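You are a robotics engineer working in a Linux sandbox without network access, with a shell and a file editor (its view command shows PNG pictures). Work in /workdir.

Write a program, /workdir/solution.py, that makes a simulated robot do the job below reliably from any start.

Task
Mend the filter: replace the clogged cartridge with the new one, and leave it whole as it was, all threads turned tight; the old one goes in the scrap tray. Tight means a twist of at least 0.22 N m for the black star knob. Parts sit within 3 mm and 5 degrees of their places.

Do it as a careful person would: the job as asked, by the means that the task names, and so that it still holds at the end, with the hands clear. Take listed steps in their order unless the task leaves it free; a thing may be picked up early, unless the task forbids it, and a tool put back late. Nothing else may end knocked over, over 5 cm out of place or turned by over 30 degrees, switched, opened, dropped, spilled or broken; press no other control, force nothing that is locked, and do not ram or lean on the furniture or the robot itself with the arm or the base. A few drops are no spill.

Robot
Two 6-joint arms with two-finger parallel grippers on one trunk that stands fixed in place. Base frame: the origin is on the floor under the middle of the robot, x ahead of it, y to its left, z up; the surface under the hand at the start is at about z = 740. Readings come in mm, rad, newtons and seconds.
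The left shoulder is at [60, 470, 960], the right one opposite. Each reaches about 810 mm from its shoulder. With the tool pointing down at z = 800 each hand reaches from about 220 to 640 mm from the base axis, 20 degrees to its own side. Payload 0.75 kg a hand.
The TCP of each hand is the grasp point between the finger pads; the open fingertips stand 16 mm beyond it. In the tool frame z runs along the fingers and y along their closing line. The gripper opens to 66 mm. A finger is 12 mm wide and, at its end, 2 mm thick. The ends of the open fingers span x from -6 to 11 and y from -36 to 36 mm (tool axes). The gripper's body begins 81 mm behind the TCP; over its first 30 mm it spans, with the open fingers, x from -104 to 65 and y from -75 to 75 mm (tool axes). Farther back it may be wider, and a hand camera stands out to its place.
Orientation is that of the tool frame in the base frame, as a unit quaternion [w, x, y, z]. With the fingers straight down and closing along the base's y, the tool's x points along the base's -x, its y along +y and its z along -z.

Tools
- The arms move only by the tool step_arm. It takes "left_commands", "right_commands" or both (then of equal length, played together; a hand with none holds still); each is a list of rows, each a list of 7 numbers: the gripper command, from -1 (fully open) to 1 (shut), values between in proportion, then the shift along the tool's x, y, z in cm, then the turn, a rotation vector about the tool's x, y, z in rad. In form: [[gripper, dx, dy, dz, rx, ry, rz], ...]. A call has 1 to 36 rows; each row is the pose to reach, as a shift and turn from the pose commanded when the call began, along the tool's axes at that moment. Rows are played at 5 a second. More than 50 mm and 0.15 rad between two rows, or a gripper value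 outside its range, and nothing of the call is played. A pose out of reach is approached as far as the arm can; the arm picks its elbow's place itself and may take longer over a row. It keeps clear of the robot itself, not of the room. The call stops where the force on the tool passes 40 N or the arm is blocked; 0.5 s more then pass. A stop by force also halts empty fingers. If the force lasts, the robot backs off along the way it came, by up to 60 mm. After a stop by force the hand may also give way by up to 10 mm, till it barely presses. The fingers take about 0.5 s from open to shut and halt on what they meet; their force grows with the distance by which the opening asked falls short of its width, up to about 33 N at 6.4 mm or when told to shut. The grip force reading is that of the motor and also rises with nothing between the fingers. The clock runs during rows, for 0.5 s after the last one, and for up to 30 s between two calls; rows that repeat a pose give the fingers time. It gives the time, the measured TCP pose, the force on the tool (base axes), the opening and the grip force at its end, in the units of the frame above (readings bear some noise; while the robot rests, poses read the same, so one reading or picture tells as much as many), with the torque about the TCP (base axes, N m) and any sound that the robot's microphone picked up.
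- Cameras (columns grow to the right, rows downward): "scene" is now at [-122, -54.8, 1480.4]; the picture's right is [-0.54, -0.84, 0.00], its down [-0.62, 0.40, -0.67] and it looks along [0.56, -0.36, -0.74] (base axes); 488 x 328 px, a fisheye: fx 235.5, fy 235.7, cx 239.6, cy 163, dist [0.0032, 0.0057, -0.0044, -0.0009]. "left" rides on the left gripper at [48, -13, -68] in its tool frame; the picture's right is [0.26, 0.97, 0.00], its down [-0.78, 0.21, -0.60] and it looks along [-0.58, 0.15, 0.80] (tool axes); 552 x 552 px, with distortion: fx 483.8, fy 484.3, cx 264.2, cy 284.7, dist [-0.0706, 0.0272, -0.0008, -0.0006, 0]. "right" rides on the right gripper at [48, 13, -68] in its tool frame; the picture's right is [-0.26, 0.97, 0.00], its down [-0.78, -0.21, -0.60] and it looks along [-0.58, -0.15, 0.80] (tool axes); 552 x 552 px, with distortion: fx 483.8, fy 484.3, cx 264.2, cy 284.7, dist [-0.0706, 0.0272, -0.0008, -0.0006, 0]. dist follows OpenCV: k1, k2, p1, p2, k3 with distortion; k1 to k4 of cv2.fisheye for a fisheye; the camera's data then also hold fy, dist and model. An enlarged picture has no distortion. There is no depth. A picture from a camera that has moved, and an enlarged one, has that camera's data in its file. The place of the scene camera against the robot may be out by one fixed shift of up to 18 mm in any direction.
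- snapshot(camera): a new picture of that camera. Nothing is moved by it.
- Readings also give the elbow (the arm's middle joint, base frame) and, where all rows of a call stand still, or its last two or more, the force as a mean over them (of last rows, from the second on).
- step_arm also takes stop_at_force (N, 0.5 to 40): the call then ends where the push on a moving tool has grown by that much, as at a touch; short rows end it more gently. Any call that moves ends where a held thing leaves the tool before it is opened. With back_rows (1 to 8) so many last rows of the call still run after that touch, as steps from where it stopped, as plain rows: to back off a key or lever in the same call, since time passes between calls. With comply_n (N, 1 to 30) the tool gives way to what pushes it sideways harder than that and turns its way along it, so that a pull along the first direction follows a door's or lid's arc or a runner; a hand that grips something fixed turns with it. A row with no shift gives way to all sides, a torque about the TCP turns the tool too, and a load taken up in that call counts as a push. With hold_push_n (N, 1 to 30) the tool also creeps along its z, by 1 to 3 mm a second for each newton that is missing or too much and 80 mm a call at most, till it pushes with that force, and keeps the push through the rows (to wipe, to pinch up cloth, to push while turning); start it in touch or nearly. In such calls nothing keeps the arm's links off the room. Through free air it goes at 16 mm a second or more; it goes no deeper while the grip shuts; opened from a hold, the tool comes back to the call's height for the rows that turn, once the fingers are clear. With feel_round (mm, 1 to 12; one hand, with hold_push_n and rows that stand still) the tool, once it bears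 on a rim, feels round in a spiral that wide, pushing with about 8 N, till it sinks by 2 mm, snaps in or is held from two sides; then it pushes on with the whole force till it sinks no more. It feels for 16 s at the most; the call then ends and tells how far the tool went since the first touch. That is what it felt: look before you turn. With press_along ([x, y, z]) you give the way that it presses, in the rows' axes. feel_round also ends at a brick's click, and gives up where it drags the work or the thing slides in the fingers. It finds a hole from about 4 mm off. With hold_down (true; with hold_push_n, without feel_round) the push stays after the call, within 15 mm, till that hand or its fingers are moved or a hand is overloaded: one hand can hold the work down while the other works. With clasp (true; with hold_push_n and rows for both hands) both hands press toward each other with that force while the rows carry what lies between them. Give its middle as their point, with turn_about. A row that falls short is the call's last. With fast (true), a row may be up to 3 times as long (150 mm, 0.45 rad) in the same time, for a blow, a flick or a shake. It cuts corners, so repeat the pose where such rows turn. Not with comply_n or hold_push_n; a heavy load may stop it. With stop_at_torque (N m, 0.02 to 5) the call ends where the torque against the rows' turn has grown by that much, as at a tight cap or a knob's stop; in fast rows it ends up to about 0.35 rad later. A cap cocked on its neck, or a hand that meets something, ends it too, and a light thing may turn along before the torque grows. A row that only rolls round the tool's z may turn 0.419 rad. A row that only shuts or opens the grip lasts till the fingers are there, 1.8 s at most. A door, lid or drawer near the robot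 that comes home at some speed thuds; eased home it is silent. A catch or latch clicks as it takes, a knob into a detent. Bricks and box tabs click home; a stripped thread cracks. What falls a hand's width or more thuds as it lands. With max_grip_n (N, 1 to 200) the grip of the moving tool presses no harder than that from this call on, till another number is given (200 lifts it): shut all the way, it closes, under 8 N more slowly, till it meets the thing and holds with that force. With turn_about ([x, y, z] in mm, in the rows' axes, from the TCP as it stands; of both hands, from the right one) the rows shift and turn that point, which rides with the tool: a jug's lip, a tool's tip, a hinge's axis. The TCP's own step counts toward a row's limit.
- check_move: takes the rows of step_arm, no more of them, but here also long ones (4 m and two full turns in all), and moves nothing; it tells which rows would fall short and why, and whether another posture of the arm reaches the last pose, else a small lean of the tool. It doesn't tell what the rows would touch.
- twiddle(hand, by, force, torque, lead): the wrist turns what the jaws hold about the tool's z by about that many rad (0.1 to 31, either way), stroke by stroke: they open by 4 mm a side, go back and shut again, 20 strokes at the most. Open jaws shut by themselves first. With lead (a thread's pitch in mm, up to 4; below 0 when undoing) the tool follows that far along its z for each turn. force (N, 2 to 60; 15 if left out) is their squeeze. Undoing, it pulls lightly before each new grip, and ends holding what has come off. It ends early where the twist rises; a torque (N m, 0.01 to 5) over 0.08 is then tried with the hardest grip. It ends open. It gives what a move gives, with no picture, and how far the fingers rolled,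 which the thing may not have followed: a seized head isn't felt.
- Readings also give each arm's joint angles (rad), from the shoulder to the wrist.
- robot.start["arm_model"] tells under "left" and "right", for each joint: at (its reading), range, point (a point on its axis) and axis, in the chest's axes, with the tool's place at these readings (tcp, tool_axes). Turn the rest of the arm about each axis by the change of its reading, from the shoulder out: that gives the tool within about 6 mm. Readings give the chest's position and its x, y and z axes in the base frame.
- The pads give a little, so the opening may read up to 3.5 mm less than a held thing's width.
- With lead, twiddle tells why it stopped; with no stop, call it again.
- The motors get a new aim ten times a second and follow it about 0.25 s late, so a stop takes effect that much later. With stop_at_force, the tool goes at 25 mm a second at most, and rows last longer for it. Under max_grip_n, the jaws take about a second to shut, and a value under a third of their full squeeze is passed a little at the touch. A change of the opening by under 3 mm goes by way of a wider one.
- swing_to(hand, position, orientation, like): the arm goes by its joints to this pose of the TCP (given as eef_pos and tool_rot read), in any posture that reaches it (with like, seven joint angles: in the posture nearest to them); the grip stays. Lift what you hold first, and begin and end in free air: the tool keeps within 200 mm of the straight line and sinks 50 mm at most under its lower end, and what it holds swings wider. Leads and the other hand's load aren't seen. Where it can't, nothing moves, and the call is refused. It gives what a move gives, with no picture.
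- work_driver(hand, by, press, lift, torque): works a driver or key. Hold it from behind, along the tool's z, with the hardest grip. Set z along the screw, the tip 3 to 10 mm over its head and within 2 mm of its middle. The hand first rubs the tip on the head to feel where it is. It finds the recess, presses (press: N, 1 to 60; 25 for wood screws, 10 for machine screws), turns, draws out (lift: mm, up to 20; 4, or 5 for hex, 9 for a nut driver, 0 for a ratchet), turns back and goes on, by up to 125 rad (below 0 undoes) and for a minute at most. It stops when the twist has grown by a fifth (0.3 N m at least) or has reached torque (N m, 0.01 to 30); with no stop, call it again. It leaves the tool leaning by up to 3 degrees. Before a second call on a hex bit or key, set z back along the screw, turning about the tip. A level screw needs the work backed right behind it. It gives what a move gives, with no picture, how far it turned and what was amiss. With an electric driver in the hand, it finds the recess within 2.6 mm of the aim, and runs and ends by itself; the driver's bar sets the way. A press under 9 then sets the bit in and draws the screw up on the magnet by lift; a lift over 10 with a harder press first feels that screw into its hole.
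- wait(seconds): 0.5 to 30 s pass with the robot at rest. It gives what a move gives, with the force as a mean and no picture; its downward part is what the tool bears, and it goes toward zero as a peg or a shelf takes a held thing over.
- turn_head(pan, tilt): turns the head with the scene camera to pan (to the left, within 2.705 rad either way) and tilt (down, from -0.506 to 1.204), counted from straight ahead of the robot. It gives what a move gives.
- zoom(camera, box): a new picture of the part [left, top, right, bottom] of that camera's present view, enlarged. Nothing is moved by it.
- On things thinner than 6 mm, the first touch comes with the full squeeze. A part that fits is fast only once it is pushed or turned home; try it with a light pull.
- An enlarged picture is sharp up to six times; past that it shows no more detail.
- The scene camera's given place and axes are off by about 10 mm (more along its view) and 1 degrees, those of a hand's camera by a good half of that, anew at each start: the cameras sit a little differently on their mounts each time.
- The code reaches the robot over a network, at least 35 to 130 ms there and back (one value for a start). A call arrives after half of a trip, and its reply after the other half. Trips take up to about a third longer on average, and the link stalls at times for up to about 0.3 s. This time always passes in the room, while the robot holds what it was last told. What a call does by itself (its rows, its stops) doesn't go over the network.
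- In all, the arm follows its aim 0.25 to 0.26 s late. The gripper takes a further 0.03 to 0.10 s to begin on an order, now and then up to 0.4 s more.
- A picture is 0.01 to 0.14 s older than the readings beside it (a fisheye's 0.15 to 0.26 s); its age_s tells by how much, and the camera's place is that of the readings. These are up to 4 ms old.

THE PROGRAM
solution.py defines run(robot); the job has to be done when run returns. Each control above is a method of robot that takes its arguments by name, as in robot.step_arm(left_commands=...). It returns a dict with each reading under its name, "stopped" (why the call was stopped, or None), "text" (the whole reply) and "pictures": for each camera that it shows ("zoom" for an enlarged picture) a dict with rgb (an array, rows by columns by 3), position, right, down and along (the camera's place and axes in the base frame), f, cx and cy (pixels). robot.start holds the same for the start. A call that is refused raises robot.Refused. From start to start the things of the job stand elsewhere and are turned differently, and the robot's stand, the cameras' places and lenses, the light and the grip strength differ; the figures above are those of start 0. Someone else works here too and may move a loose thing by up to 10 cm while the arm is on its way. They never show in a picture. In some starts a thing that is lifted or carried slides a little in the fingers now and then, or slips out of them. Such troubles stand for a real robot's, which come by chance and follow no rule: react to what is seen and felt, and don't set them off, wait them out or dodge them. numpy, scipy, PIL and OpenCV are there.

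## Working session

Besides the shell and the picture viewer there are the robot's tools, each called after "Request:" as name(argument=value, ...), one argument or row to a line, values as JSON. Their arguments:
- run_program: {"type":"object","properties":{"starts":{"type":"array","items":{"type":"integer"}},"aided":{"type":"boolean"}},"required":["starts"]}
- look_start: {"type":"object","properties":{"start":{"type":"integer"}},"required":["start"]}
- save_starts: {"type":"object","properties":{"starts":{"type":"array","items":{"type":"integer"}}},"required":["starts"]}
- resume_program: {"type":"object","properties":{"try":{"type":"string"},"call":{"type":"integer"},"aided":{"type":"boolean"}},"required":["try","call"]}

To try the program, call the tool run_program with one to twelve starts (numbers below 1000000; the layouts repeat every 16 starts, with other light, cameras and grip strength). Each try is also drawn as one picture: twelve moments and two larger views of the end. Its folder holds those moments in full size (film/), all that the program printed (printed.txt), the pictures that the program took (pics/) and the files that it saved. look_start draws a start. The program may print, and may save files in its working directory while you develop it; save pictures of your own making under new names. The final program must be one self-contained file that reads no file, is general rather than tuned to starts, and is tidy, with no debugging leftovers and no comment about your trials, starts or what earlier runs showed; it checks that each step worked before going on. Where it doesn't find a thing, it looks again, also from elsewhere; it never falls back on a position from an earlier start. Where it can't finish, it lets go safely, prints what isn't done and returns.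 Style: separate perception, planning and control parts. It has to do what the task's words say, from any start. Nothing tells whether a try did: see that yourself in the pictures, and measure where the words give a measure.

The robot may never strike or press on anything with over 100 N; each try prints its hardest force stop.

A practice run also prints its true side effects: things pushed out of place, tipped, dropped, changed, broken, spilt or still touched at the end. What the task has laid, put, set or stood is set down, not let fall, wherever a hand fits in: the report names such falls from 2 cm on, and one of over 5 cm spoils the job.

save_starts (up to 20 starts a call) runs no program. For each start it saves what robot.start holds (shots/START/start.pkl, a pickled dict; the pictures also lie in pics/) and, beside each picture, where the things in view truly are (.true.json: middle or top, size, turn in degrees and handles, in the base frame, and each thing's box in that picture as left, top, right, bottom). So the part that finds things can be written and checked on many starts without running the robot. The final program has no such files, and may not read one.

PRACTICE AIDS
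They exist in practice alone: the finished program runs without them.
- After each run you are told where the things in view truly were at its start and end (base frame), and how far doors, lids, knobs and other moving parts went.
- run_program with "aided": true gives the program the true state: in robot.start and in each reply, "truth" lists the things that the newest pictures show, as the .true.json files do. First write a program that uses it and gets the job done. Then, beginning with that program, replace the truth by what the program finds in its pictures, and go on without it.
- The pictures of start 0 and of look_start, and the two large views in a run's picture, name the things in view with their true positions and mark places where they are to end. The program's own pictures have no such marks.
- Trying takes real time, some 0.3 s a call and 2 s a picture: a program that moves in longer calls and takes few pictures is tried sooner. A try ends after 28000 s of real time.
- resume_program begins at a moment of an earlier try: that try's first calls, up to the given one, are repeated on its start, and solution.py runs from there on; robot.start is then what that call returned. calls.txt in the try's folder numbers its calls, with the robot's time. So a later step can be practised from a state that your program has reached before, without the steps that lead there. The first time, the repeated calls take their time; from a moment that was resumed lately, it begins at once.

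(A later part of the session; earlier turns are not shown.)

Request:
run_program(
  starts=[2],
  aided=true,
)

```text
start 2: the program ran to its end; ended at 148 s after 173 calls; force stops 0; side effects: none; picture: runs/009_start2/film.png
truly, at the start (base frame, mm): cartridge middle [370.0, -196.0, 782.0], turned -43.0 degrees; filter hood middle [315.0, 20.0, 853.0], turned -90.0 degrees; black star knob middle [315.0, 78.0, 830.0], turned -90.0 degrees; black star knob middle [315.0, -38.0, 830.0], turned -90.0 degrees; scrap top [395.0, 270.0, 744.0], turned -90.0 degrees; scrap tray middle [395.0, 270.0, 755.0], turned -90.0 degrees; leaflet middle [650.0, 29.0, 873.0], turned -96.0 degrees
truly, at the end (base frame, mm): cartridge middle [370.0, -196.0, 782.0], turned -43.0 degrees; filter hood middle [315.0, 20.0, 853.0], turned -90.0 degrees; black star knob middle [315.0, 78.0, 830.0], turned -90.0 degrees; black star knob middle [315.0, -38.0, 830.0], turned -90.0 degrees; scrap top [395.0, 270.0, 744.0], turned -90.0 degrees; scrap tray middle [395.0, 270.0, 755.0], turned -90.0 degrees; leaflet middle [650.0, 29.0, 873.0], turned -96.0 degrees
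J 0
3:-0.2(0) 6:0.3(0) 9:4.2(5) 12:6.3(7) 15:9.4(10) 18:13.1(14) 21:14.8(15) 24:17.9(19) 27:20.4(21) 30:22.9(22) 33:27.1(28) 36:29.4(29) 39:34.5(35) 42:36.3(36) 39:36.5(36) 36:34.4(35) 33:32.8(33) 30:27.5(28) 27:25.4(26) 24:23.4(24) 21:20.9(22) 18:17.9(19) 15:14.7(15) 12:11.7(12) 9:8.6(8) 6:5.8(7) 3:2.0(3) 0:-0.1(0)
J 1
3:-0.0(0) 6:0.8(1) 9:3.5(3) 12:9.6(8) 15:13.3(14) 18:13.5(14) 21:14.6(15) 24:21.8(22) 27:22.0(22) 30:22.7(22) 33:24.3(24) 36:28.9(27) 39:33.6(33) 42:36.1(34) 12:40.5(40) 9:40.1(40) 6:39.9(38) 3:39.7(38) 0:36.0(34) -3:35.4(34) -6:27.3(24) -9:25.6(22) -12:25.4(22) -15:22.8(20) -18:21.8(19) -21:15.7(14) -24:12.4(10) -27:11.8(8) -30:5.9(3) -33:5.5(3) -36:1.0(-2)
J 2
3:-1.0(0) 6:-0.6(4) 9:3.1(11) 12:4.2(11) 15:4.1(11) 18:7.5(14) 21:14.1(23) 24:17.6(26) 27:17.2(26) 30:17.2(26) 33:20.0(30) 36:24.2(35) 39:24.6(35) 42:31.5(44) 32:32.2(46) 29:31.0(44) 26:24.6(37) 23:22.0(35) 20:19.5(33) 17:17.2(32) 14:9.6(23) 11:8.5(21) 8:2.0(16) 5:-1.1(12) 2:-2.0(12) -1:-7.2(7) -4:-8.1(7) -7:-11.7(4) -10:-14.0(2)
J 3
3:0.1(0) 6:1.8(2) 9:2.6(2) 12:2.8(2) 15:15.6(16) 18:15.7(18) 21:15.7(18) 24:16.1(18) 27:23.3(26) 30:23.6(26) 33:32.4(33) 36:32.6(33) 39:33.0(33) 42:39.4(40) 39:39.4(42) 36:39.1(40) 33:38.1(40) 30:26.9(30) 27:26.9(30) 24:27.2(30) 21:26.8(28) 18:12.9(18) 15:12.9(18) 12:12.9(18) 9:12.2(18) 6:5.7(11) 3:5.8(11) 0:-0.4(5)
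J 4
3:-0.0(0) 6:-0.3(0) 9:3.0(6) 12:3.7(6) 15:4.8(7) 18:5.5(7) 21:5.9(7) 24:15.2(16) 27:15.6(16) 30:24.7(25) 33:26.9(28) 36:33.0(34) 39:33.0(34) 42:35.2(35) 39:37.7(39) 36:35.5(37) 33:35.5(37) 30:34.8(37) 27:33.1(37) 24:25.7(28) 21:25.3(28) 18:24.5(28) 15:14.5(20) 12:14.0(18) 9:12.2(18) 6:10.8(16) 3:3.5(9) 0:-1.1(4)
J 5
3:0.0(0) 6:8.5(7) 9:8.5(7) 12:14.1(13) 15:14.1(13) 18:14.1(14) 21:14.1(14) 24:17.0(16) 27:17.0(16) 30:33.9(34) 33:33.9(34) 36:33.9(34) 39:36.8(34) 42:36.8(34) 39:36.8(34) 36:36.8(34) 33:36.7(37) 30:36.7(35) 27:31.1(28) 24:31.1(28) 21:31.1(28) 18:28.3(25) 15:28.3(25) 12:22.6(20) 9:19.8(16) 6:14.1(13) 3:14.1(11) 0:9.9(7)
```

```bash
cd /workdir; head -4 $(ls -d runs/* | tail -1)/printed.txt
```

```text
J 0
3:-0.2(0) 6:0.3(0) 9:4.2(5) 12:6.3(7) 15:9.4(10) 18:13.1(14) 21:14.8(15) 24:17.9(19) 27:20.4(21) 30:22.9(22) 33:27.1(28) 36:29.4(29) 39:34.5(35) 42:36.3(36) 39:36.5(36) 36:34.4(35) 33:32.8(33) 30:27.5(28) 27:25.4(26) 24:23.4(24) 21:20.9(22) 18:17.9(19) 15:14.7(15) 12:11.7(12) 9:8.6(8) 6:5.8(7) 3:2.0(3) 0:-0.1(0)
J 1
3:-0.0(0) 6:0.8(1) 9:3.5(3) 12:9.6(8) 15:13.3(14) 18:13.5(14) 21:14.6(15) 24:21.8(22) 27:22.0(22) 30:22.7(22) 33:24.3(24) 36:28.9(27) 39:33.6(33) 42:36.1(34) 12:40.5(40) 9:40.1(40) 6:39.9(38) 3:39.7(38) 0:36.0(34) -3:35.4(34) -6:27.3(24) -9:25.6(22) -12:25.4(22) -15:22.8(20) -18:21.8(19) -21:15.7(14) -24:12.4(10) -27:11.8(8) -30:5.9(3) -33:5.5(3) -36:1.0(-2)
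```

```bash
cd /workdir; ls; wc -l src/*.py dbg.py; cat src/a_geom.py src/b_shapes.py
```

```text
an1.py
an2.py
an3.py
an4.py
an5.py
an6.py
b.sh
dbg.py
ex.py
fit1.py
fit2.py
fit3.py
fit4.py
kin.py
lib.py
lib.sh
mk.sh
mont.py
pics
runs
shots
solution.py
src
start0
t1.py
tmp
vis.py
  115 src/a_geom.py
  111 src/b_shapes.py
  233 src/c_vision.py
  251 src/e_arm.py
   37 dbg.py
  747 total
"""Replace the cartridge of the rinse filter and close the filter again.

Lengths are in mm, angles in rad, and poses are 4 x 4 matrices in the base frame.
"""
import cv2
import numpy as np
from numpy.linalg import inv, norm
from scipy.linalg import cho_factor, cho_solve
from scipy.spatial.transform import Rotation

# =====================================================================================
# Geometry
# =====================================================================================

DEG = np.pi / 180
UP = np.array([0.0, 0.0, 1.0])
TABLE = 740.0


def pose(position=(0, 0, 0), rotation=None):
    matrix = np.eye(4)
    matrix[:3, 3] = position
    if rotation is not None:
        matrix[:3, :3] = rotation
    return matrix


def turn(rotvec):
    return Rotation.from_rotvec(rotvec).as_matrix()


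def rotvec_of(rotation):
    return Rotation.from_matrix(rotation).as_rotvec()


def shift(x=0.0, y=0.0, z=0.0):
    return pose((x, y, z))


def spin(angle):
    return pose(rotation=turn(UP * angle))


def twist(vector):
    """Pose made of a shift and a rotation vector."""
    return pose(vector[:3], turn(vector[3:]))


def untwist(matrix):
    return np.r_[matrix[:3, 3], rotvec_of(matrix[:3, :3])]


def apply(matrix, points):
    return np.asarray(points) @ matrix[:3, :3].T + matrix[:3, 3]


def gap(goal, start):
    """Shift and turn, along the base's axes, that lead from start to goal."""
    return np.r_[goal[:3, 3] - start[:3, 3], rotvec_of(goal[:3, :3] @ start[:3, :3].T)]


def nudged(start, step):
    """Inverse of gap."""
    return pose(start[:3, 3] + step[:3], turn(step[3:]) @ start[:3, :3])


def between(start, goal, count):
    step = gap(goal, start)
    return [nudged(start, step * (i + 1) / count) for i in range(count)]


def skew(v):
    return np.array([[0, -v[2], v[1]], [v[2], 0, -v[0]], [-v[1], v[0], 0]])


def adjoint(matrix):
    """Carries small twists from the frame of the pose to the frame that it is given in."""
    rotation = matrix[:3, :3]
    return np.block([[rotation, skew(matrix[:3, 3]) @ rotation], [np.zeros((3, 3)), rotation]])


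def spread(*sigmas):
    """Covariance of a twist from three shifts (mm) and three turns (degrees)."""
    return np.diag((np.array(sigmas, float) * [1, 1, 1, DEG, DEG, DEG]) ** 2)


def unit(vector):
    return vector / np.maximum(norm(vector, axis=-1, keepdims=True), 1e-9)


def wrap(angle, period=2 * np.pi):
    return (angle + period / 2) % period - period / 2


def heading(angle):
    return np.array([np.cos(angle), np.sin(angle), 0.0])


def yaw_of(matrix):
    return np.arctan2(matrix[1, 0] - matrix[0, 1], matrix[0, 0] + matrix[1, 1])


def tilt_of(matrix):
    return np.arccos(np.clip(matrix[2, 2], -1, 1))


def hand_pose(position, yaw, pitch=0.0):
    """Fingers down, the camera facing along yaw; with pitch the fingers point ahead."""
    return pose(position, turn(UP * yaw) @ turn([0, np.pi - pitch, 0]))


def facing(hand):
    """The yaw of hand_pose."""
    return np.arctan2(-hand[0, 1], hand[1, 1])


# =====================================================================================
# Perception: models of the parts
# =====================================================================================


def line(start, end, count):
    """A curve is an array of rows: a point and its tangent."""
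    start, end = np.array(start, float), np.array(end, float)
    points = start + (np.arange(count)[:, None] + 0.5) / count * (end - start)
    return np.c_[points, np.tile(unit(end - start), (count, 1))]


def ring(radius, z, count, x=0.0, y=0.0):
    angle = np.arange(count) * 2 * np.pi / count
    cos, sin, one = np.cos(angle), np.sin(angle), np.ones(count)
    return np.c_[x + radius * cos, y + radius * sin, z * one, -sin, cos, 0 * one]


def frame(half_x, half_y, z, pitch=5.0):
    corners = [(-half_x, -half_y, z), (half_x, -half_y, z), (half_x, half_y, z), (-half_x, half_y, z)]
    return np.vstack([line(a, b, int(norm(np.subtract(a, b)) / pitch))
                      for a, b in zip(corners, corners[1:] + corners[:1])])


class Shape:
    """The edges that a thing shows, and the boxes and upright drums that hide what lies behind it.

    A box is (low corner, high corner); a drum is (x, y, radius, bottom, top, number of points
    on each of its side outlines).
    """

    def __init__(self, curves=(), boxes=(), drums=()):
        self.curves = np.vstack([np.zeros((0, 6)), *curves])
        self.boxes = np.reshape(boxes, (-1, 2, 3)).astype(float)
        self.drums = np.reshape(drums, (-1, 6)).astype(float)

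    def __add__(self, other):
        return Shape([self.curves, other.curves], np.r_[self.boxes, other.boxes], np.r_[self.drums, other.drums])

    def at(self, x=0.0, y=0.0, z=0.0):
        return Shape([self.curves + [x, y, z, 0, 0, 0]], self.boxes + [x, y, z], self.drums + [x, y, 0, z, z, 0])

    def bulk(self):
        """The same solids without any edges."""
        return Shape((), self.boxes, self.drums * [1, 1, 1, 1, 1, 0])

    def outline(self, eye):
        curves = [self.curves]
        for x, y, radius, bottom, top, count in self.drums[self.drums[:, 5] > 0]:
            towards = np.arctan2(eye[1] - y, eye[0] - x)
            aside = np.arccos(min(radius / max(np.hypot(eye[0] - x, eye[1] - y), 1e-6), 1.0))
            for side in (-1, 1):
                foot = [x, y, 0] + radius * heading(towards + side * aside)
                curves.append(line(*[foot + UP * (bottom + 1), foot + UP * (top - 1)][::side], int(count)))
        return np.vstack(curves)

    def hides(self, points, eye, slack=0.4):
        rays = points - eye
        rays[np.abs(rays) < 1e-9] = 1e-9
        spans = []
        for low, high in self.boxes:
            a, b = (low + slack - eye) / rays, (high - slack - eye) / rays
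            spans.append((np.minimum(a, b).max(1), np.maximum(a, b).min(1)))
        for x, y, radius, bottom, top, _ in self.drums:
            offset = eye[:2] - (x, y)
            square, middle = (rays[:, :2] ** 2).sum(1), -rays[:, :2] @ offset
            half = np.sqrt(np.maximum(middle ** 2 - square * (offset @ offset - (radius - slack) ** 2), 0))
            a, b = (bottom + slack - eye[2]) / rays[:, 2], (top - slack - eye[2]) / rays[:, 2]
            spans.append((np.maximum((middle - half) / square, np.minimum(a, b)),
                          np.minimum((middle + half) / square, np.maximum(a, b))))
        hidden = np.zeros(len(points), bool)
        for enter, leave in spans:
            hidden |= (enter < leave) & (enter < 1) & (leave > 0)
        return hidden


# Each part's frame lies in the middle of its foot. The filter's long side runs along its y.
FLANGE_Z = 70.0
STUD_Y = 58.0
HOOD_PLATE = 8.0
KNOB_Z = FLANGE_Z + HOOD_PLATE

HOUSING = Shape(
    [frame(54.6, 84.9, 7.2), frame(54.6, 84.9, 0.0), frame(39.2, 73.0, 69.8), frame(39.2, 73.0, 59.8),
     *(ring(5.3, 8.1, 8, x, y) for x in (-46.1, 46.1) for y in (-76.2, 76.2))],
    [((-54.6, -84.9, 0), (54.6, 84.9, 7.2)), ((-39.2, -73, 59.8), (39.2, 73, 69.8)), ((-14, -78, 26), (14, 78, 54))],
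    [(0, 0, 37.1, 8, 59, 6)])
HOOD = Shape(
    [frame(35.3, 70.3, 8.0), ring(31.5, 8.0, 30), ring(10.0, 86.0, 20)],
    [((-35.3, -70.3, 0), (35.3, 70.3, 8))],
    [(0, 0, 31.5, 9, 57, 10), (0, 0, 22.0, 56, 64, 0), (0, 0, 11.8, 66, 85, 5)])
KNOB = Shape([ring(9.2, 23.2, 20), ring(4.1, 23.2, 10)], (), [(0, 0, 20.0, 9, 23, 0), (0, 0, 9.0, 0, 9, 0)])


def finger_outline(width):
    """Edges of both fingers in the tool frame, as the hand's camera sees them."""
    curves = []
    for side in (-1, 1):
        corners = np.array([(13.8, 13.45, -10), (8.7, 1.86, 16), (8.7, 0, 16), (-1.1, -0.1, 16), (-17.9, 4.6, -30)])
        a, b, c, d, e = (corners + [0, width / 2, 0]) * [1, side, 1]
        curves += [line(*ends[::side], count) for ends, count in (((a, b), 20), ((c, d), 8), ((d, e), 25))]
    return np.vstack(curves)


def finger_hull(width, side):
    """Points whose convex hull holds one finger."""
    corners = np.array([(8.7, 0, 16), (8.7, 1.9, 16), (-1.1, 0, 16), (-1.1, 1.9, 16), (19, 25, -35), (19, 45, -40),
                        (19, 3, -35), (-21.5, 5.5, -40), (-21.5, 40, -40)])
    return (corners + [0, width / 2, 0]) * [1, side, 1]
```

```bash
cd /workdir; cat src/c_vision.py
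```

```text
# =====================================================================================
# Perception: pictures, and fitting models to them
# =====================================================================================


class Picture:
    """One camera picture with its lens; camera is the camera's pose as well as it is known."""

    def __init__(self, data):
        self.rgb = data["rgb"]
        self.size = np.array(self.rgb.shape[1::-1])
        self.focal = np.array([data["f"], data.get("fy", data["f"])], float)
        self.centre = np.array([data["cx"], data["cy"]], float)
        self.lens = np.array(data.get("dist", np.zeros(5)), float)
        self.fisheye = data.get("model") == "fisheye"
        self.camera = pose(data["position"], turn(rotvec_of(np.c_[data["right"], data["down"], data["along"]])))
        self.tones = cv2.GaussianBlur(np.sqrt(self.rgb.astype(np.float32) / 255 + 0.004), (0, 0), 0.8)
        self.covered = np.zeros(self.rgb.shape[:2], bool)
        self._nearness = None

    def project(self, points):
        """Pixels of points that are given in the camera's frame."""
        k = self.lens
        if self.fisheye:
            angle = np.arctan2(norm(points[..., :2], axis=-1), points[..., 2])[..., None]
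            flat = unit(points[..., :2]) * angle * np.polyval([*k[::-1], 1], angle ** 2)
        else:
            flat = np.clip(points[..., :2] / np.maximum(points[..., 2:], 1e-3), -20, 20)
            r2 = np.minimum((flat ** 2).sum(-1, keepdims=True), 1.5)
            skewed = np.array([k[3], k[2]])
            flat = flat * (1 + k[0] * r2 + k[1] * r2 ** 2 + 2 * (flat @ skewed)[..., None]) + r2 * skewed
        return flat * self.focal + self.centre

    def pixels_of(self, points):
        return self.project(apply(inv(self.camera), points))

    def rays(self, pixels):
        """Directions, in the base frame, in which the pixels look."""
        matrix = np.array([[self.focal[0], 0, self.centre[0]], [0, self.focal[1], self.centre[1]], [0, 0, 1]])
        undistort = cv2.fisheye.undistortPoints if self.fisheye else cv2.undistortPoints
        flat = undistort(np.array(pixels, float).reshape(-1, 1, 2), matrix, self.lens)[:, 0]
        return unit(np.c_[flat, np.ones(len(flat))]) @ self.camera[:3, :3].T

    def on_level(self, pixels, z):
        """Where the rays of the pixels meet the level z."""
        rays = self.rays(pixels)
        return self.camera[:3, 3] + rays * ((z - self.camera[2, 3]) / rays[:, 2])[:, None]

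    def shows(self, pixels, border=4):
        inside = ((pixels > border) & (pixels < self.size - 1 - border)).all(-1)
        column, row = np.moveaxis(np.clip(pixels, 0, self.size - 1).astype(int), -1, 0)
        return inside & ~self.covered[row, column]

    def sample(self, pixels, image=None):
        return cv2.remap(self.tones if image is None else image, pixels.astype(np.float32), None,
                         cv2.INTER_LINEAR, borderMode=cv2.BORDER_REPLICATE)

    def cover_fingers(self, mount, width):
        mask = np.zeros(self.rgb.shape[:2], np.uint8)
        for side in (-1, 1):
            hull = apply(inv(mount), finger_hull(width, side))
            hull = hull[hull[:, 2] > 3]
            flat = hull[:, :2] / hull[:, 2:] * self.focal + self.centre
            cv2.fillConvexPoly(mask, cv2.convexHull(flat.astype(np.int32)), 1)
        self.covered = cv2.dilate(mask, np.ones((13, 13), np.uint8)) > 0

    def trace(self, curves, placed):
        """Pixels and normals of curves whose frame has the pose `placed` in the camera's frame."""
        pixels = self.project(apply(placed, curves[:, :3]))
        along = unit(self.project(apply(placed, curves[:, :3] + 0.1 * curves[:, 3:])) - pixels)
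        return pixels, np.c_[along[:, 1], -along[:, 0]]

    def seek_edges(self, pixels, normals, reach, rising=False):
        """Offset along each normal to the likeliest edge, and whether there is one."""
        steps = np.arange(-reach - 1, reach + 1.01, 0.5)
        spots = pixels[:, None] + normals[:, None] * steps[:, None]
        along = (normals[:, ::-1] * [-1, 1])[:, None]
        profile = sum(self.sample(spots + along * aside) for aside in (-1.5, 0, 1.5)) / 3
        slope = profile[:, 2:] - profile[:, :-2]
        strength = norm(slope, axis=2)
        if rising:
            strength *= slope.sum(2) > 0
        before, here, after = strength[:, :-2], strength[:, 1:-1], strength[:, 2:]
        steps = steps[2:-2]
        merit = np.minimum(here, 0.06) ** 0.7 * (1 + here) * np.exp(-(steps / reach) ** 2)
        merit *= (here >= before) & (here > after)
        best = np.arange(len(pixels)), merit.argmax(1)
        bend = np.minimum(before[best] - 2 * here[best] + after[best], -1e-9)
        offsets = steps[best[1]] + 0.25 * np.clip((before[best] - after[best]) / bend, -1, 1)
        return offsets, (merit[best] > 0) & (here[best] > 0.012)

    def nearness(self):
        """For twelve directions, how near each pixel is to an edge; clutter counts for less."""
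        if self._nearness is None:
            dx, dy = (cv2.Sobel(self.tones, cv2.CV_32F, *order) * 500 for order in ((1, 0), (0, 1)))
            channel = (dx ** 2 + dy ** 2).argmax(2)[..., None]
            dx, dy = (np.take_along_axis(d, channel, 2)[..., 0] for d in (dx, dy))
            edges = cv2.Canny(dx.astype(np.int16), dy.astype(np.int16), 35, 60, L2gradient=True) > 0
            edges &= ~self.covered
            direction = np.arctan2(dy, dx)
            maps = []
            for angle in np.arange(12) * np.pi / 12:
                apart = ~(edges & (np.abs(np.cos(direction - angle)) > 0.97))
                near = np.exp(-cv2.distanceTransform(apart.astype(np.uint8), cv2.DIST_L2, 3) ** 2 / 18)
                maps.append(np.pad(near - 0.6 * cv2.blur(near, (41, 41)), 1))
            self._nearness = np.array(maps)
        return self._nearness

    def match(self, pixels, normals, shifts):
        """How well the outline lies on edges at each of the shifts."""
        direction = np.round(np.arctan2(normals[:, 1], normals[:, 0]) * 12 / np.pi).astype(int) % 12
        spots = np.clip(np.round(pixels + shifts[:, None]).astype(int) + 1, 0, self.size + 1)
        return self.nearness()[direction, spots[..., 1], spots[..., 0]].mean(1)


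class Fit:
    """A shape's pose in the camera's frame, with what speaks for it."""

    def __init__(self, placed, share=0.0, count=0, information=None, surprise=0.0):
        self.placed = placed
        self.share = share
        self.count = count
        self.information = np.zeros((6, 6)) if information is None else information
        self.surprise = surprise

    def merit(self):
        return self.share * min(self.count / 30, 1) - 0.004 * self.surprise


def visible_edges(picture, shape, placed, others):
    """Edges of the shape that the picture should show; others are (shape, pose in the camera's frame)."""
    eye = inv(placed)[:3, 3]
    curves = shape.outline(eye)
    pixels, normals = picture.trace(curves, placed)
    seen = picture.shows(pixels) & ~shape.hides(curves[:, :3], eye)
    for other, where in others:
        seen &= ~other.hides(apply(inv(where) @ placed, curves[:, :3]), inv(where)[:3, 3], slack=-0.8)
    return curves[seen], pixels[seen], normals[seen]


def pixel_rates(picture, curves, placed):
    """Change of each pixel with each part of a twist of the shape: (points, 2, 6)."""
    pixels = picture.project(apply(placed, curves[:, :3]))
    return np.stack([(picture.project(apply(placed @ twist(step), curves[:, :3])) - pixels) / step.sum()
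                     for step in np.diag([0.01] * 3 + [1e-4] * 3)], axis=2)


def refine(picture, shape, placed, expected, doubt, others=(), reaches=(8, 6, 4, 3, 2)):
    """Draw the shape onto the nearest edges; doubt is the covariance of its expected pose."""
    prior = inv(doubt)
    fit = Fit(placed)
    for reach in reaches:
        curves, pixels, normals = visible_edges(picture, shape, placed, others)
        if len(curves) < 8:
            return Fit(placed)
        offsets, found = picture.seek_edges(pixels, normals, reach)
        rates = np.einsum("nij,ni->nj", pixel_rates(picture, curves, placed), normals)
        away = untwist(inv(expected) @ placed)
        step = np.zeros(6)
        for scale in np.maximum([reach / 2, reach / 4, 0, 0], 0.6):
            weights = found / (1 + ((offsets - rates @ step) / scale) ** 2)
            information = rates.T @ (weights[:, None] * rates)
            step = np.linalg.solve(information + prior, rates.T @ (weights * offsets) - prior @ away)
        placed = placed @ twist(step)
        share = np.mean(found & (np.abs(offsets - rates @ step) < 0.9))
        fit = Fit(placed, share, len(curves), information, (away + step) @ prior @ (away + step))
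    return fit


def search(picture, shape, expected, doubt, others=(), tries=4):
    """Find the shape within about three sigmas of its expected pose."""
    curves, pixels, normals = visible_edges(picture, shape, expected, others)
    if len(curves) < 8:
        return Fit(expected)
    # The twists that shift the outline in the picture are tried on a grid, the others at random.
    rates = pixel_rates(picture, curves, expected)
    mean_rate = rates.mean(0)
    wander = mean_rate @ doubt @ mean_rate.T + 1e-3 * np.eye(2)
    gain = doubt @ mean_rate.T @ inv(wander)
    rest = doubt - gain @ mean_rate @ doubt
    half = np.minimum(3.3 * np.sqrt(np.diag(wander)), 120) // 3 * 3
    shifts = np.mgrid[-half[0]:half[0] + 1:3, -half[1]:half[1] + 1:3].reshape(2, -1).T
    unlikely = 0.004 * np.einsum("ni,ij,nj->n", shifts, inv(wander), shifts)
    blur = np.sqrt(np.einsum("nij,jk,nik->n", rates, rest, rates).mean())
    draws = np.random.default_rng(0).multivariate_normal(np.zeros(6), rest, int(min(blur ** 2 / 2, 40)),
                                                         check_valid="ignore")
    candidates = []
    for draw in [np.zeros(6), *draws]:
        scores = picture.match(*picture.trace(curves[::1 + len(curves) // 200], expected @ twist(draw)), shifts)
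        best = (scores - unlikely).argmax()
        candidates.append((scores[best] - unlikely[best], draw + gain @ shifts[best]))
    candidates.sort(key=lambda candidate: -candidate[0])
    starts = [expected] + [expected @ twist(step) for _, step in candidates[:tries]]
    return max((refine(picture, shape, start, expected, doubt, others) for start in starts), key=Fit.merit)


def find_mount(views, nominal):
    """The hand camera's pose in the tool frame, from (picture, opening) views of the dark fingers."""
    grid = np.mgrid[-13:13.1:1, -13:13.1:1, -24:24.1:3].reshape(3, -1).T
    contrast = np.zeros(len(grid))
    for picture, width in views:
        curves = finger_outline(width)[::3]
        _, normals = picture.trace(curves, inv(nominal))
        pixels = picture.project(apply(inv(nominal), curves[:, :3]) - grid[:, None])
        rise = (picture.sample(pixels - 4 * normals) - picture.sample(pixels + 4 * normals)).mean(2)
        contrast += np.clip(rise, -0.12, 0.12).mean(1)
    expected = inv(nominal)
    placed = inv(nominal @ pose(grid[contrast.argmax()]))
    prior = inv(adjoint(nominal) @ spread(4, 4, 8, 0.4, 0.4, 0.4) @ adjoint(nominal).T)
    share = 0.0
    for reach in (12, 8, 5, 3, 2):
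        rates, offsets = [], []
        total = 0
        for picture, width in views:
            curves = finger_outline(width)
            pixels, normals = picture.trace(curves, placed)
            offset, found = picture.seek_edges(pixels, -normals, reach, rising=True)
            shown = picture.shows(pixels)
            rates.append(np.einsum("nij,ni->nj", pixel_rates(picture, curves, placed), -normals)[found & shown])
            offsets.append(offset[found & shown])
            total += shown.sum()
        rates, offsets = np.vstack(rates), np.concatenate(offsets)
        away = untwist(inv(expected) @ placed)
        step = np.zeros(6)
        for scale in np.maximum([reach / 2, reach / 4, 0, 0], 0.5):
            weights = 4 / (1 + ((offsets - rates @ step) / scale) ** 2)
            step = np.linalg.solve(rates.T @ (weights[:, None] * rates) + prior,
                                   rates.T @ (weights * offsets) - prior @ away)
        placed = placed @ twist(step)
        share = np.sum(np.abs(offsets - rates @ step) < 1) / total
    return inv(placed), share
```

```bash
cd /workdir; cat src/e_arm.py; cat dbg.py; cat b.sh lib.sh mont.py
```

```text
# =====================================================================================
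# Control: one arm
# =====================================================================================

SIDES = {"left": 1, "right": -1}
JOINTS = [0, 1, 3, 4, 5, 6]
OPEN = 66.0
NOMINAL_MOUNT = {"left": pose((47.6, -12.7, -68.3), turn([-0.54397, -0.41916, 1.26430])),
                 "right": pose((47.6, 12.7, -68.3), turn([-0.44883, -0.58271, 1.75925]))}


class Trouble(Exception):
    """A step could not be done."""


class Kinematics:
    def __init__(self, model, chest):
        self.at = np.array(model["at"])[JOINTS]
        self.limits = np.array(model["range"])[JOINTS]
        self.points = np.array(model["point"])[JOINTS] + chest
        self.axes = unit(np.array(model["axis"])[JOINTS])
        self.tool = pose(np.add(model["tcp"], chest), turn(rotvec_of(np.transpose(model["tool_axes"]))))
        self.shoulder = self.points[1]

    def forward(self, angles):
        """The tool's pose, its Jacobian, and a point on each joint."""
        link, axes, points = np.eye(4), [], []
        for axis, point, rotation in zip(self.axes, self.points, turn(self.axes * (angles - self.at)[:, None])):
            axes.append(link[:3, :3] @ axis)
            points.append(apply(link, point))
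            link = link @ pose(point - rotation @ point, rotation)
        tool, axes, points = link @ self.tool, np.array(axes), np.array(points)
        return tool, np.r_[np.cross(axes, tool[:3, 3] - points).T, axes.T], points

    def inverse(self, goal, angles):
        for _ in range(30):
            tool, jacobian, _ = self.forward(angles)
            step = np.linalg.lstsq(jacobian, gap(goal, tool), rcond=1e-7)[0]
            size = np.abs(step).max()
            angles = angles + step * min(1, 0.3 / max(size, 1e-9))
            angles[2] = max(angles[2], 0.3)
            if size < 1e-5:
                break
        return angles


class ErrorField:
    """How the hand's true pose differs from its reading: a Gaussian process over the arm's postures.

    It holds offsets of the joints, of the arm's foot and of the camera, and a small part that
    varies from posture to posture.
    """

    SCALES = np.r_[[0.5 * DEG] * 3, [2.4 * DEG] * 3, [7.0] * 3, [0.25 * DEG] * 2, 0.7 * DEG, [0.5] * 3, [0.3 * DEG] * 3]
    LOCAL = spread(0.45, 0.45, 0.45, 0.14, 0.14, 0.14)
    NOISE = spread(0.12, 0.12, 0.12, 0.05, 0.05, 0.04)

    def __init__(self, kinematics):
        self.kinematics = kinematics
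        self.postures, self.features, self.errors, self.noises = [], [], [], []
        self.factor = self.weights = None

    def _features(self, angles):
        tool, jacobian, _ = self.kinematics.forward(angles)
        foot = adjoint(pose((400, 0, TABLE) - tool[:3, 3]))
        return np.c_[jacobian, foot, np.kron(np.eye(2), tool[:3, :3])] * self.SCALES

    def _kernel(self, postures, features):
        """Covariance between the errors at these postures and those that were observed."""
        apart = ((np.array(postures)[:, None] - np.array(self.postures)) ** 2).sum(2)
        return np.vstack(features) @ np.vstack(self.features).T + np.kron(np.exp(-apart / 0.6), self.LOCAL)

    def observe(self, angles, error, doubt):
        self.postures.append(angles)
        self.features.append(self._features(angles))
        self.errors.append(error)
        self.noises.append(doubt + self.NOISE)
        matrix = self._kernel(self.postures, self.features)
        for i, noise in enumerate(self.noises):
            matrix[6 * i:6 * i + 6, 6 * i:6 * i + 6] += noise
        self.factor = cho_factor(matrix)
        self.weights = cho_solve(self.factor, np.concatenate(self.errors))

    def mean(self, angles):
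        return self._kernel([angles], [self._features(angles)]) @ self.weights if self.errors else np.zeros(6)

    def doubt(self, angles):
        features = self._features(angles)
        doubt = features @ features.T + self.LOCAL + self.NOISE
        if self.errors:
            kernel = self._kernel([angles], [features])
            doubt -= kernel @ cho_solve(self.factor, kernel.T)
        return doubt


class Arm:
    """Moves one hand to true poses, in spite of friction in the joints and errors in the readings.

    A joint only moves once its command leads it by a certain angle, which differs with the
    direction. Paths are commanded with that lead, which is learned from every move.
    """

    def __init__(self, robot, name):
        self.robot, self.name, self.side = robot, name, SIDES[name]
        self.kinematics = Kinematics(robot.start["arm_model"][name], np.array(robot.start["chest position"]))
        self.field = ErrorField(self.kinematics)
        self.mount = NOMINAL_MOUNT[name]
        self.opening = OPEN
        self.learned = np.zeros((2, 6))
        self.read(robot.start)
        self.command = self.reading

    # ---- state

    def read(self, reply):
        w, x, y, z = reply[self.name + "_tool_rot"]
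        self.reading = pose(reply[self.name + "_eef_pos"], Rotation.from_quat([x, y, z, w]).as_matrix())
        self.angles = self.kinematics.inverse(self.reading, np.array(reply[self.name + "_joint angles"])[JOINTS])
        self.width = reply[self.name + "_width"]
        self.force = np.array(reply[self.name + "_ft_force"])
        self.torque = np.array(reply[self.name + "_wrist_torque"])
        self.stopped = reply["stopped"]
        self.reply = reply

    @property
    def pose(self):
        return nudged(self.reading, self.field.mean(self.angles))

    def angles_for(self, goal, near):
        """Joint readings at which the hand truly has this pose."""
        for _ in range(2):
            near = self.kinematics.inverse(nudged(goal, -self.field.mean(near)), near)
        return near

    def look(self):
        picture = Picture(self.robot.snapshot(camera=self.name)["pictures"][self.name])
        picture.camera = self.pose @ self.mount
        picture.cover_fingers(self.mount, self.width)
        return picture

    # ---- moving

    def _grip(self):
        return float(1 - 2 * self.opening / OPEN)

    def _leads(self, angles):
        """The leads at which the joints begin to move backwards and forwards."""
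        _, _, points = self.kinematics.forward(angles)
        upper, fore = norm(points[2, :2] - points[1, :2]), norm(points[4, :2] - points[2, :2])
        shoulder = 12.3 + 0.09 * upper + 0.047 * fore
        return np.array([[-3.1, -shoulder, -15, -2.8, -4.4, -4.1], [2.5, -3.2, 2.2, 3.7, 5.3, 3.6]]) / 1000 + self.learned

    def play(self, rows, **options):
        """Command rows of (joint angles, opening)."""
        poses = [self.kinematics.forward(angles)[0] for angles, _ in rows]
        for first in range(0, len(rows), 36):
            part = [[1 - 2 * opening / OPEN, *(untwist(inv(self.command) @ goal) * [0.1, 0.1, 0.1, 1, 1, 1])]
                    for goal, (_, opening) in zip(poses[first:first + 36], rows[first:])]
            self.read(self.robot.step_arm(**{self.name + "_commands": np.round(part, 5).tolist()}, **options))
            self.command, self.opening = poses[first + len(part) - 1], rows[first + len(part) - 1][1]
            if self.stopped:
                self.command = self.reading
                return

    def follow(self, path, opening=None, learn=True, **options):
        """Go through the joint angles of the path, a row each, and come to rest at the last."""
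        opening = self.opening if opening is None else opening
        joints = np.arange(6)
        start = self.angles
        marks = np.array([start, *path])
        ways = np.zeros(6)
        rows = []
        for i, angles in enumerate(marks):
            ahead = marks[min(i + 1, len(path))] - marks[max(i - 1, 0)]
            ways = np.where(np.abs(ahead) > 4e-4, np.sign(ahead), ways)
            low, high = self._leads(angles)
            middle = (low + high) / 2
            rows.append((angles + middle + ways * (high - low) / 2 * (0.8 if i == 0 else 1), opening))
        rows += [rows[-1], rows[-1], (marks[-1] + middle, opening)]
        self.play(self._within_limits(rows), **options)
        if learn and not self.stopped:
            short = np.clip(marks[-1] - self.angles, -0.012, 0.012) * np.abs(ways)
            self.learned[(ways > 0).astype(int), joints] += 0.8 * short

    def _within_limits(self, rows):
        """The rows, with more between them where a step is too long for the robot."""
        result = []
        before, angles_before = self.command, self.kinematics.inverse(self.command, self.angles)
        for angles, opening in rows:
            after = self.kinematics.forward(angles)[0]
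            step = gap(after, before)
            count = int(max(norm(step[:3]) / 46, norm(step[3:]) / 0.14)) + 1
            result += [(angles_before + (angles - angles_before) * (i + 1) / count, opening) for i in range(count)]
            before, angles_before = after, angles
        return result

    def path_to(self, goals, pace):
        """Joint angles along straight lines through the true poses, at most pace mm apart."""
        path, here, angles = [], self.pose, self.angles
        for goal in goals:
            step = gap(goal, here)
            for stop in between(here, goal, int(max(norm(step[:3]) / pace, norm(step[3:]) / 0.12)) + 1):
                angles = self.angles_for(stop, angles)
                path.append(angles)
            here = goal
        return path

    def move(self, *goals, pace=30.0, **options):
        self.follow(self.path_to(goals, pace), **options)

    def miss(self, goal, tip=(0, 0, 0)):
        """How far the tip, a point in the tool frame, and the hand's axes are from the goal."""
        step = gap(goal @ pose(tip), self.pose @ pose(tip))
        return norm(step[:3]), norm(step[3:])

    def settle(self, goal, within=0.6, tip=(0, 0, 0), pace=8.0, tries=6):
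        for _ in range(tries):
            distance, angle = self.miss(goal, tip)
            if distance < within and angle < within * DEG:
                return True
            self.move(goal, pace=pace)
        return False

    def set_opening(self, opening, **options):
        rest = self.kinematics.inverse(self.command, self.angles)
        self.play([(rest, opening)] * 2, **options)

    def swing(self, goal):
        """Go to a pose in free air by the joints, which also makes the commanded pose known."""
        x, y, z, w = Rotation.from_matrix(goal[:3, :3]).as_quat()
        self.read(self.robot.swing_to(hand=self.name, position=goal[:3, 3].tolist(), orientation=[w, x, y, z]))
        self.command = goal

    # ---- learning where the hand truly is

    def locate(self, picture, shape, where, others=()):
        """Correct the hand's pose by a fixed shape in its picture; others are (shape, pose)."""
        hand = self.pose
        to_shape = adjoint(inv(where) @ pose(hand[:3, 3]))
        view = inv(picture.camera)
        doubt = to_shape @ self.field.doubt(self.angles) @ to_shape.T
        fit = search(picture, shape, view @ where, 2 * doubt, [(other, view @ at) for other, at in others])
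        if fit.share < 0.55 or fit.count < 50:
            return fit
        camera = where @ inv(fit.placed)
        noise = inv(to_shape.T @ fit.information @ to_shape + inv(spread(30, 30, 30, 10, 10, 10)))
        self.field.observe(self.angles, gap(camera @ inv(self.mount), self.reading), noise)
        picture.camera = camera
        return fit


import pickle, time
np.set_printoptions(precision=2,suppress=True,linewidth=170)
DD=np.r_[1,1,1,57.3,57.3,57.3]
def overlay(pic,items,name,k=1):
    im=cv2.resize((255*(pic.rgb[:,:,::-1]/255.)**0.7).astype(np.uint8),None,fx=k,fy=k,interpolation=cv2.INTER_CUBIC)
    for shape,where in items:
        others=[(s,inv(pic.camera)@w) for s,w in items if s is not shape]
        for u in visible_edges(pic,shape,inv(pic.camera)@where,others)[1]: cv2.circle(im,tuple(np.round(((u+.5)*k-.5)*16).astype(int)),14,(0,255,255),-1,cv2.LINE_AA,4)
    cv2.imwrite(name+'.png',im)
def keep(pic,name,**k):
    cv2.imwrite(name+'.png',pic.rgb[:,:,::-1]); d={a:b for a,b in pic.__dict__.items() if a not in('tones','_nearness')}; d.update(k); pickle.dump(d,open(name+'.pkl','wb'))
def unkeep(f):
    d=pickle.load(open(f,'rb')); p=Picture.__new__(Picture); p.__dict__.update(d); p._nearness=None
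    p.tones=cv2.GaussianBlur(np.sqrt(p.rgb.astype(np.float32)/255+0.004),(0,0),0.8); return p
def state(a,tag=''):
    P=a.pose; print('%-8s'%tag,a.reply['clock'],P[:3,3],'lean',P[:2,2]*57.3,'yaw %.1f'%(facing(P)*57.3),'F',a.force,'Tz',a.torque[2],'w',a.width,a.stopped or '')
def truth(r,name): return [(t['centre'],t['yaw'],t['tilt'],t['foot_top_z']) for t in r['truth'] if t['name']==name]
def dump(arms,name): pickle.dump([{k:v for k,v in a.__dict__.items() if k not in('robot','reply','field','kinematics')}|{'fd':{k:v for k,v in a.field.__dict__.items() if k!='kinematics'},'kin':a.kinematics.__dict__} for a in arms],open(name,'wb'))
def boot(robot,h):
    F=pose(np.array(truth(robot.start,'filter hood')[0][0])*[1,1,0]+[0,0,740]); A={n:Arm(robot,n) for n in SIDES}
    for n,a in A.items(): a.swing(hand_pose([F[0,3]-20,F[1,3]+a.side*400,920 if n==h else 1000],0,-15*DEG))
    a=A[h]; V=[]
    for w in(40,66):
        a.set_opening(w); V.append((Picture(robot.snapshot(camera=h)['pictures'][h]),a.width))
    a.mount,sh=find_mount(V,a.mount); print('mount',sh)
    return F,a,A
def resume(robot,f):
    A={}
    for d in pickle.loads(f):
        a=Arm.__new__(Arm); a.robot=robot; a.kinematics=Kinematics.__new__(Kinematics); a.kinematics.__dict__.update(d.pop('kin')); a.field=ErrorField(a.kinematics); a.field.__dict__.update(d.pop('fd')); a.__dict__.update(d); a.read(robot.start); A[a.name]=a
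    return A
CLOSED=HOUSING+HOOD.at(z=70)+KNOB.at(y=58,z=78)+KNOB.at(y=-58,z=78)
def loc(a,F,shape,name=None,others=()):
    P=a.pose; p=a.look(); f=a.locate(p,shape,F,others); print('  loc %.2f %d'%(f.share,f.count),gap(a.pose,P)*DD)
    if name: keep(p,name,F=F,hand=a.pose,width=a.width)
    return p
#!/bin/bash
# library + debug helpers + stdin -> solution.py
cd /workdir; cat src/*.py dbg.py - > solution.py
#!/bin/bash
cd /workdir; cat src/*.py dbg.py > lib.py
import cv2,numpy as np,sys,glob
# mont.py out cols size files...
out=sys.argv[1]; cols=int(sys.argv[2]); S=int(sys.argv[3]); fs=sys.argv[4:]
ims=[]
for f in fs:
    im=cv2.imread(f); k=S/max(im.shape[:2]); im=cv2.resize(im,None,fx=k,fy=k,interpolation=cv2.INTER_AREA if k<1 else cv2.INTER_CUBIC)
    c=np.zeros((S,S,3),np.uint8); c[:im.shape[0],:im.shape[1]]=im[:S,:S]
    cv2.putText(c,f.split('/')[-1][:-4],(4,14),0,0.5,(0,255,255),1); ims.append(c)
while len(ims)%cols: ims.append(np.zeros((S,S,3),np.uint8))
cv2.imwrite(out,np.vstack([np.hstack(ims[i:i+cols]) for i in range(0,len(ims),cols)]))
```

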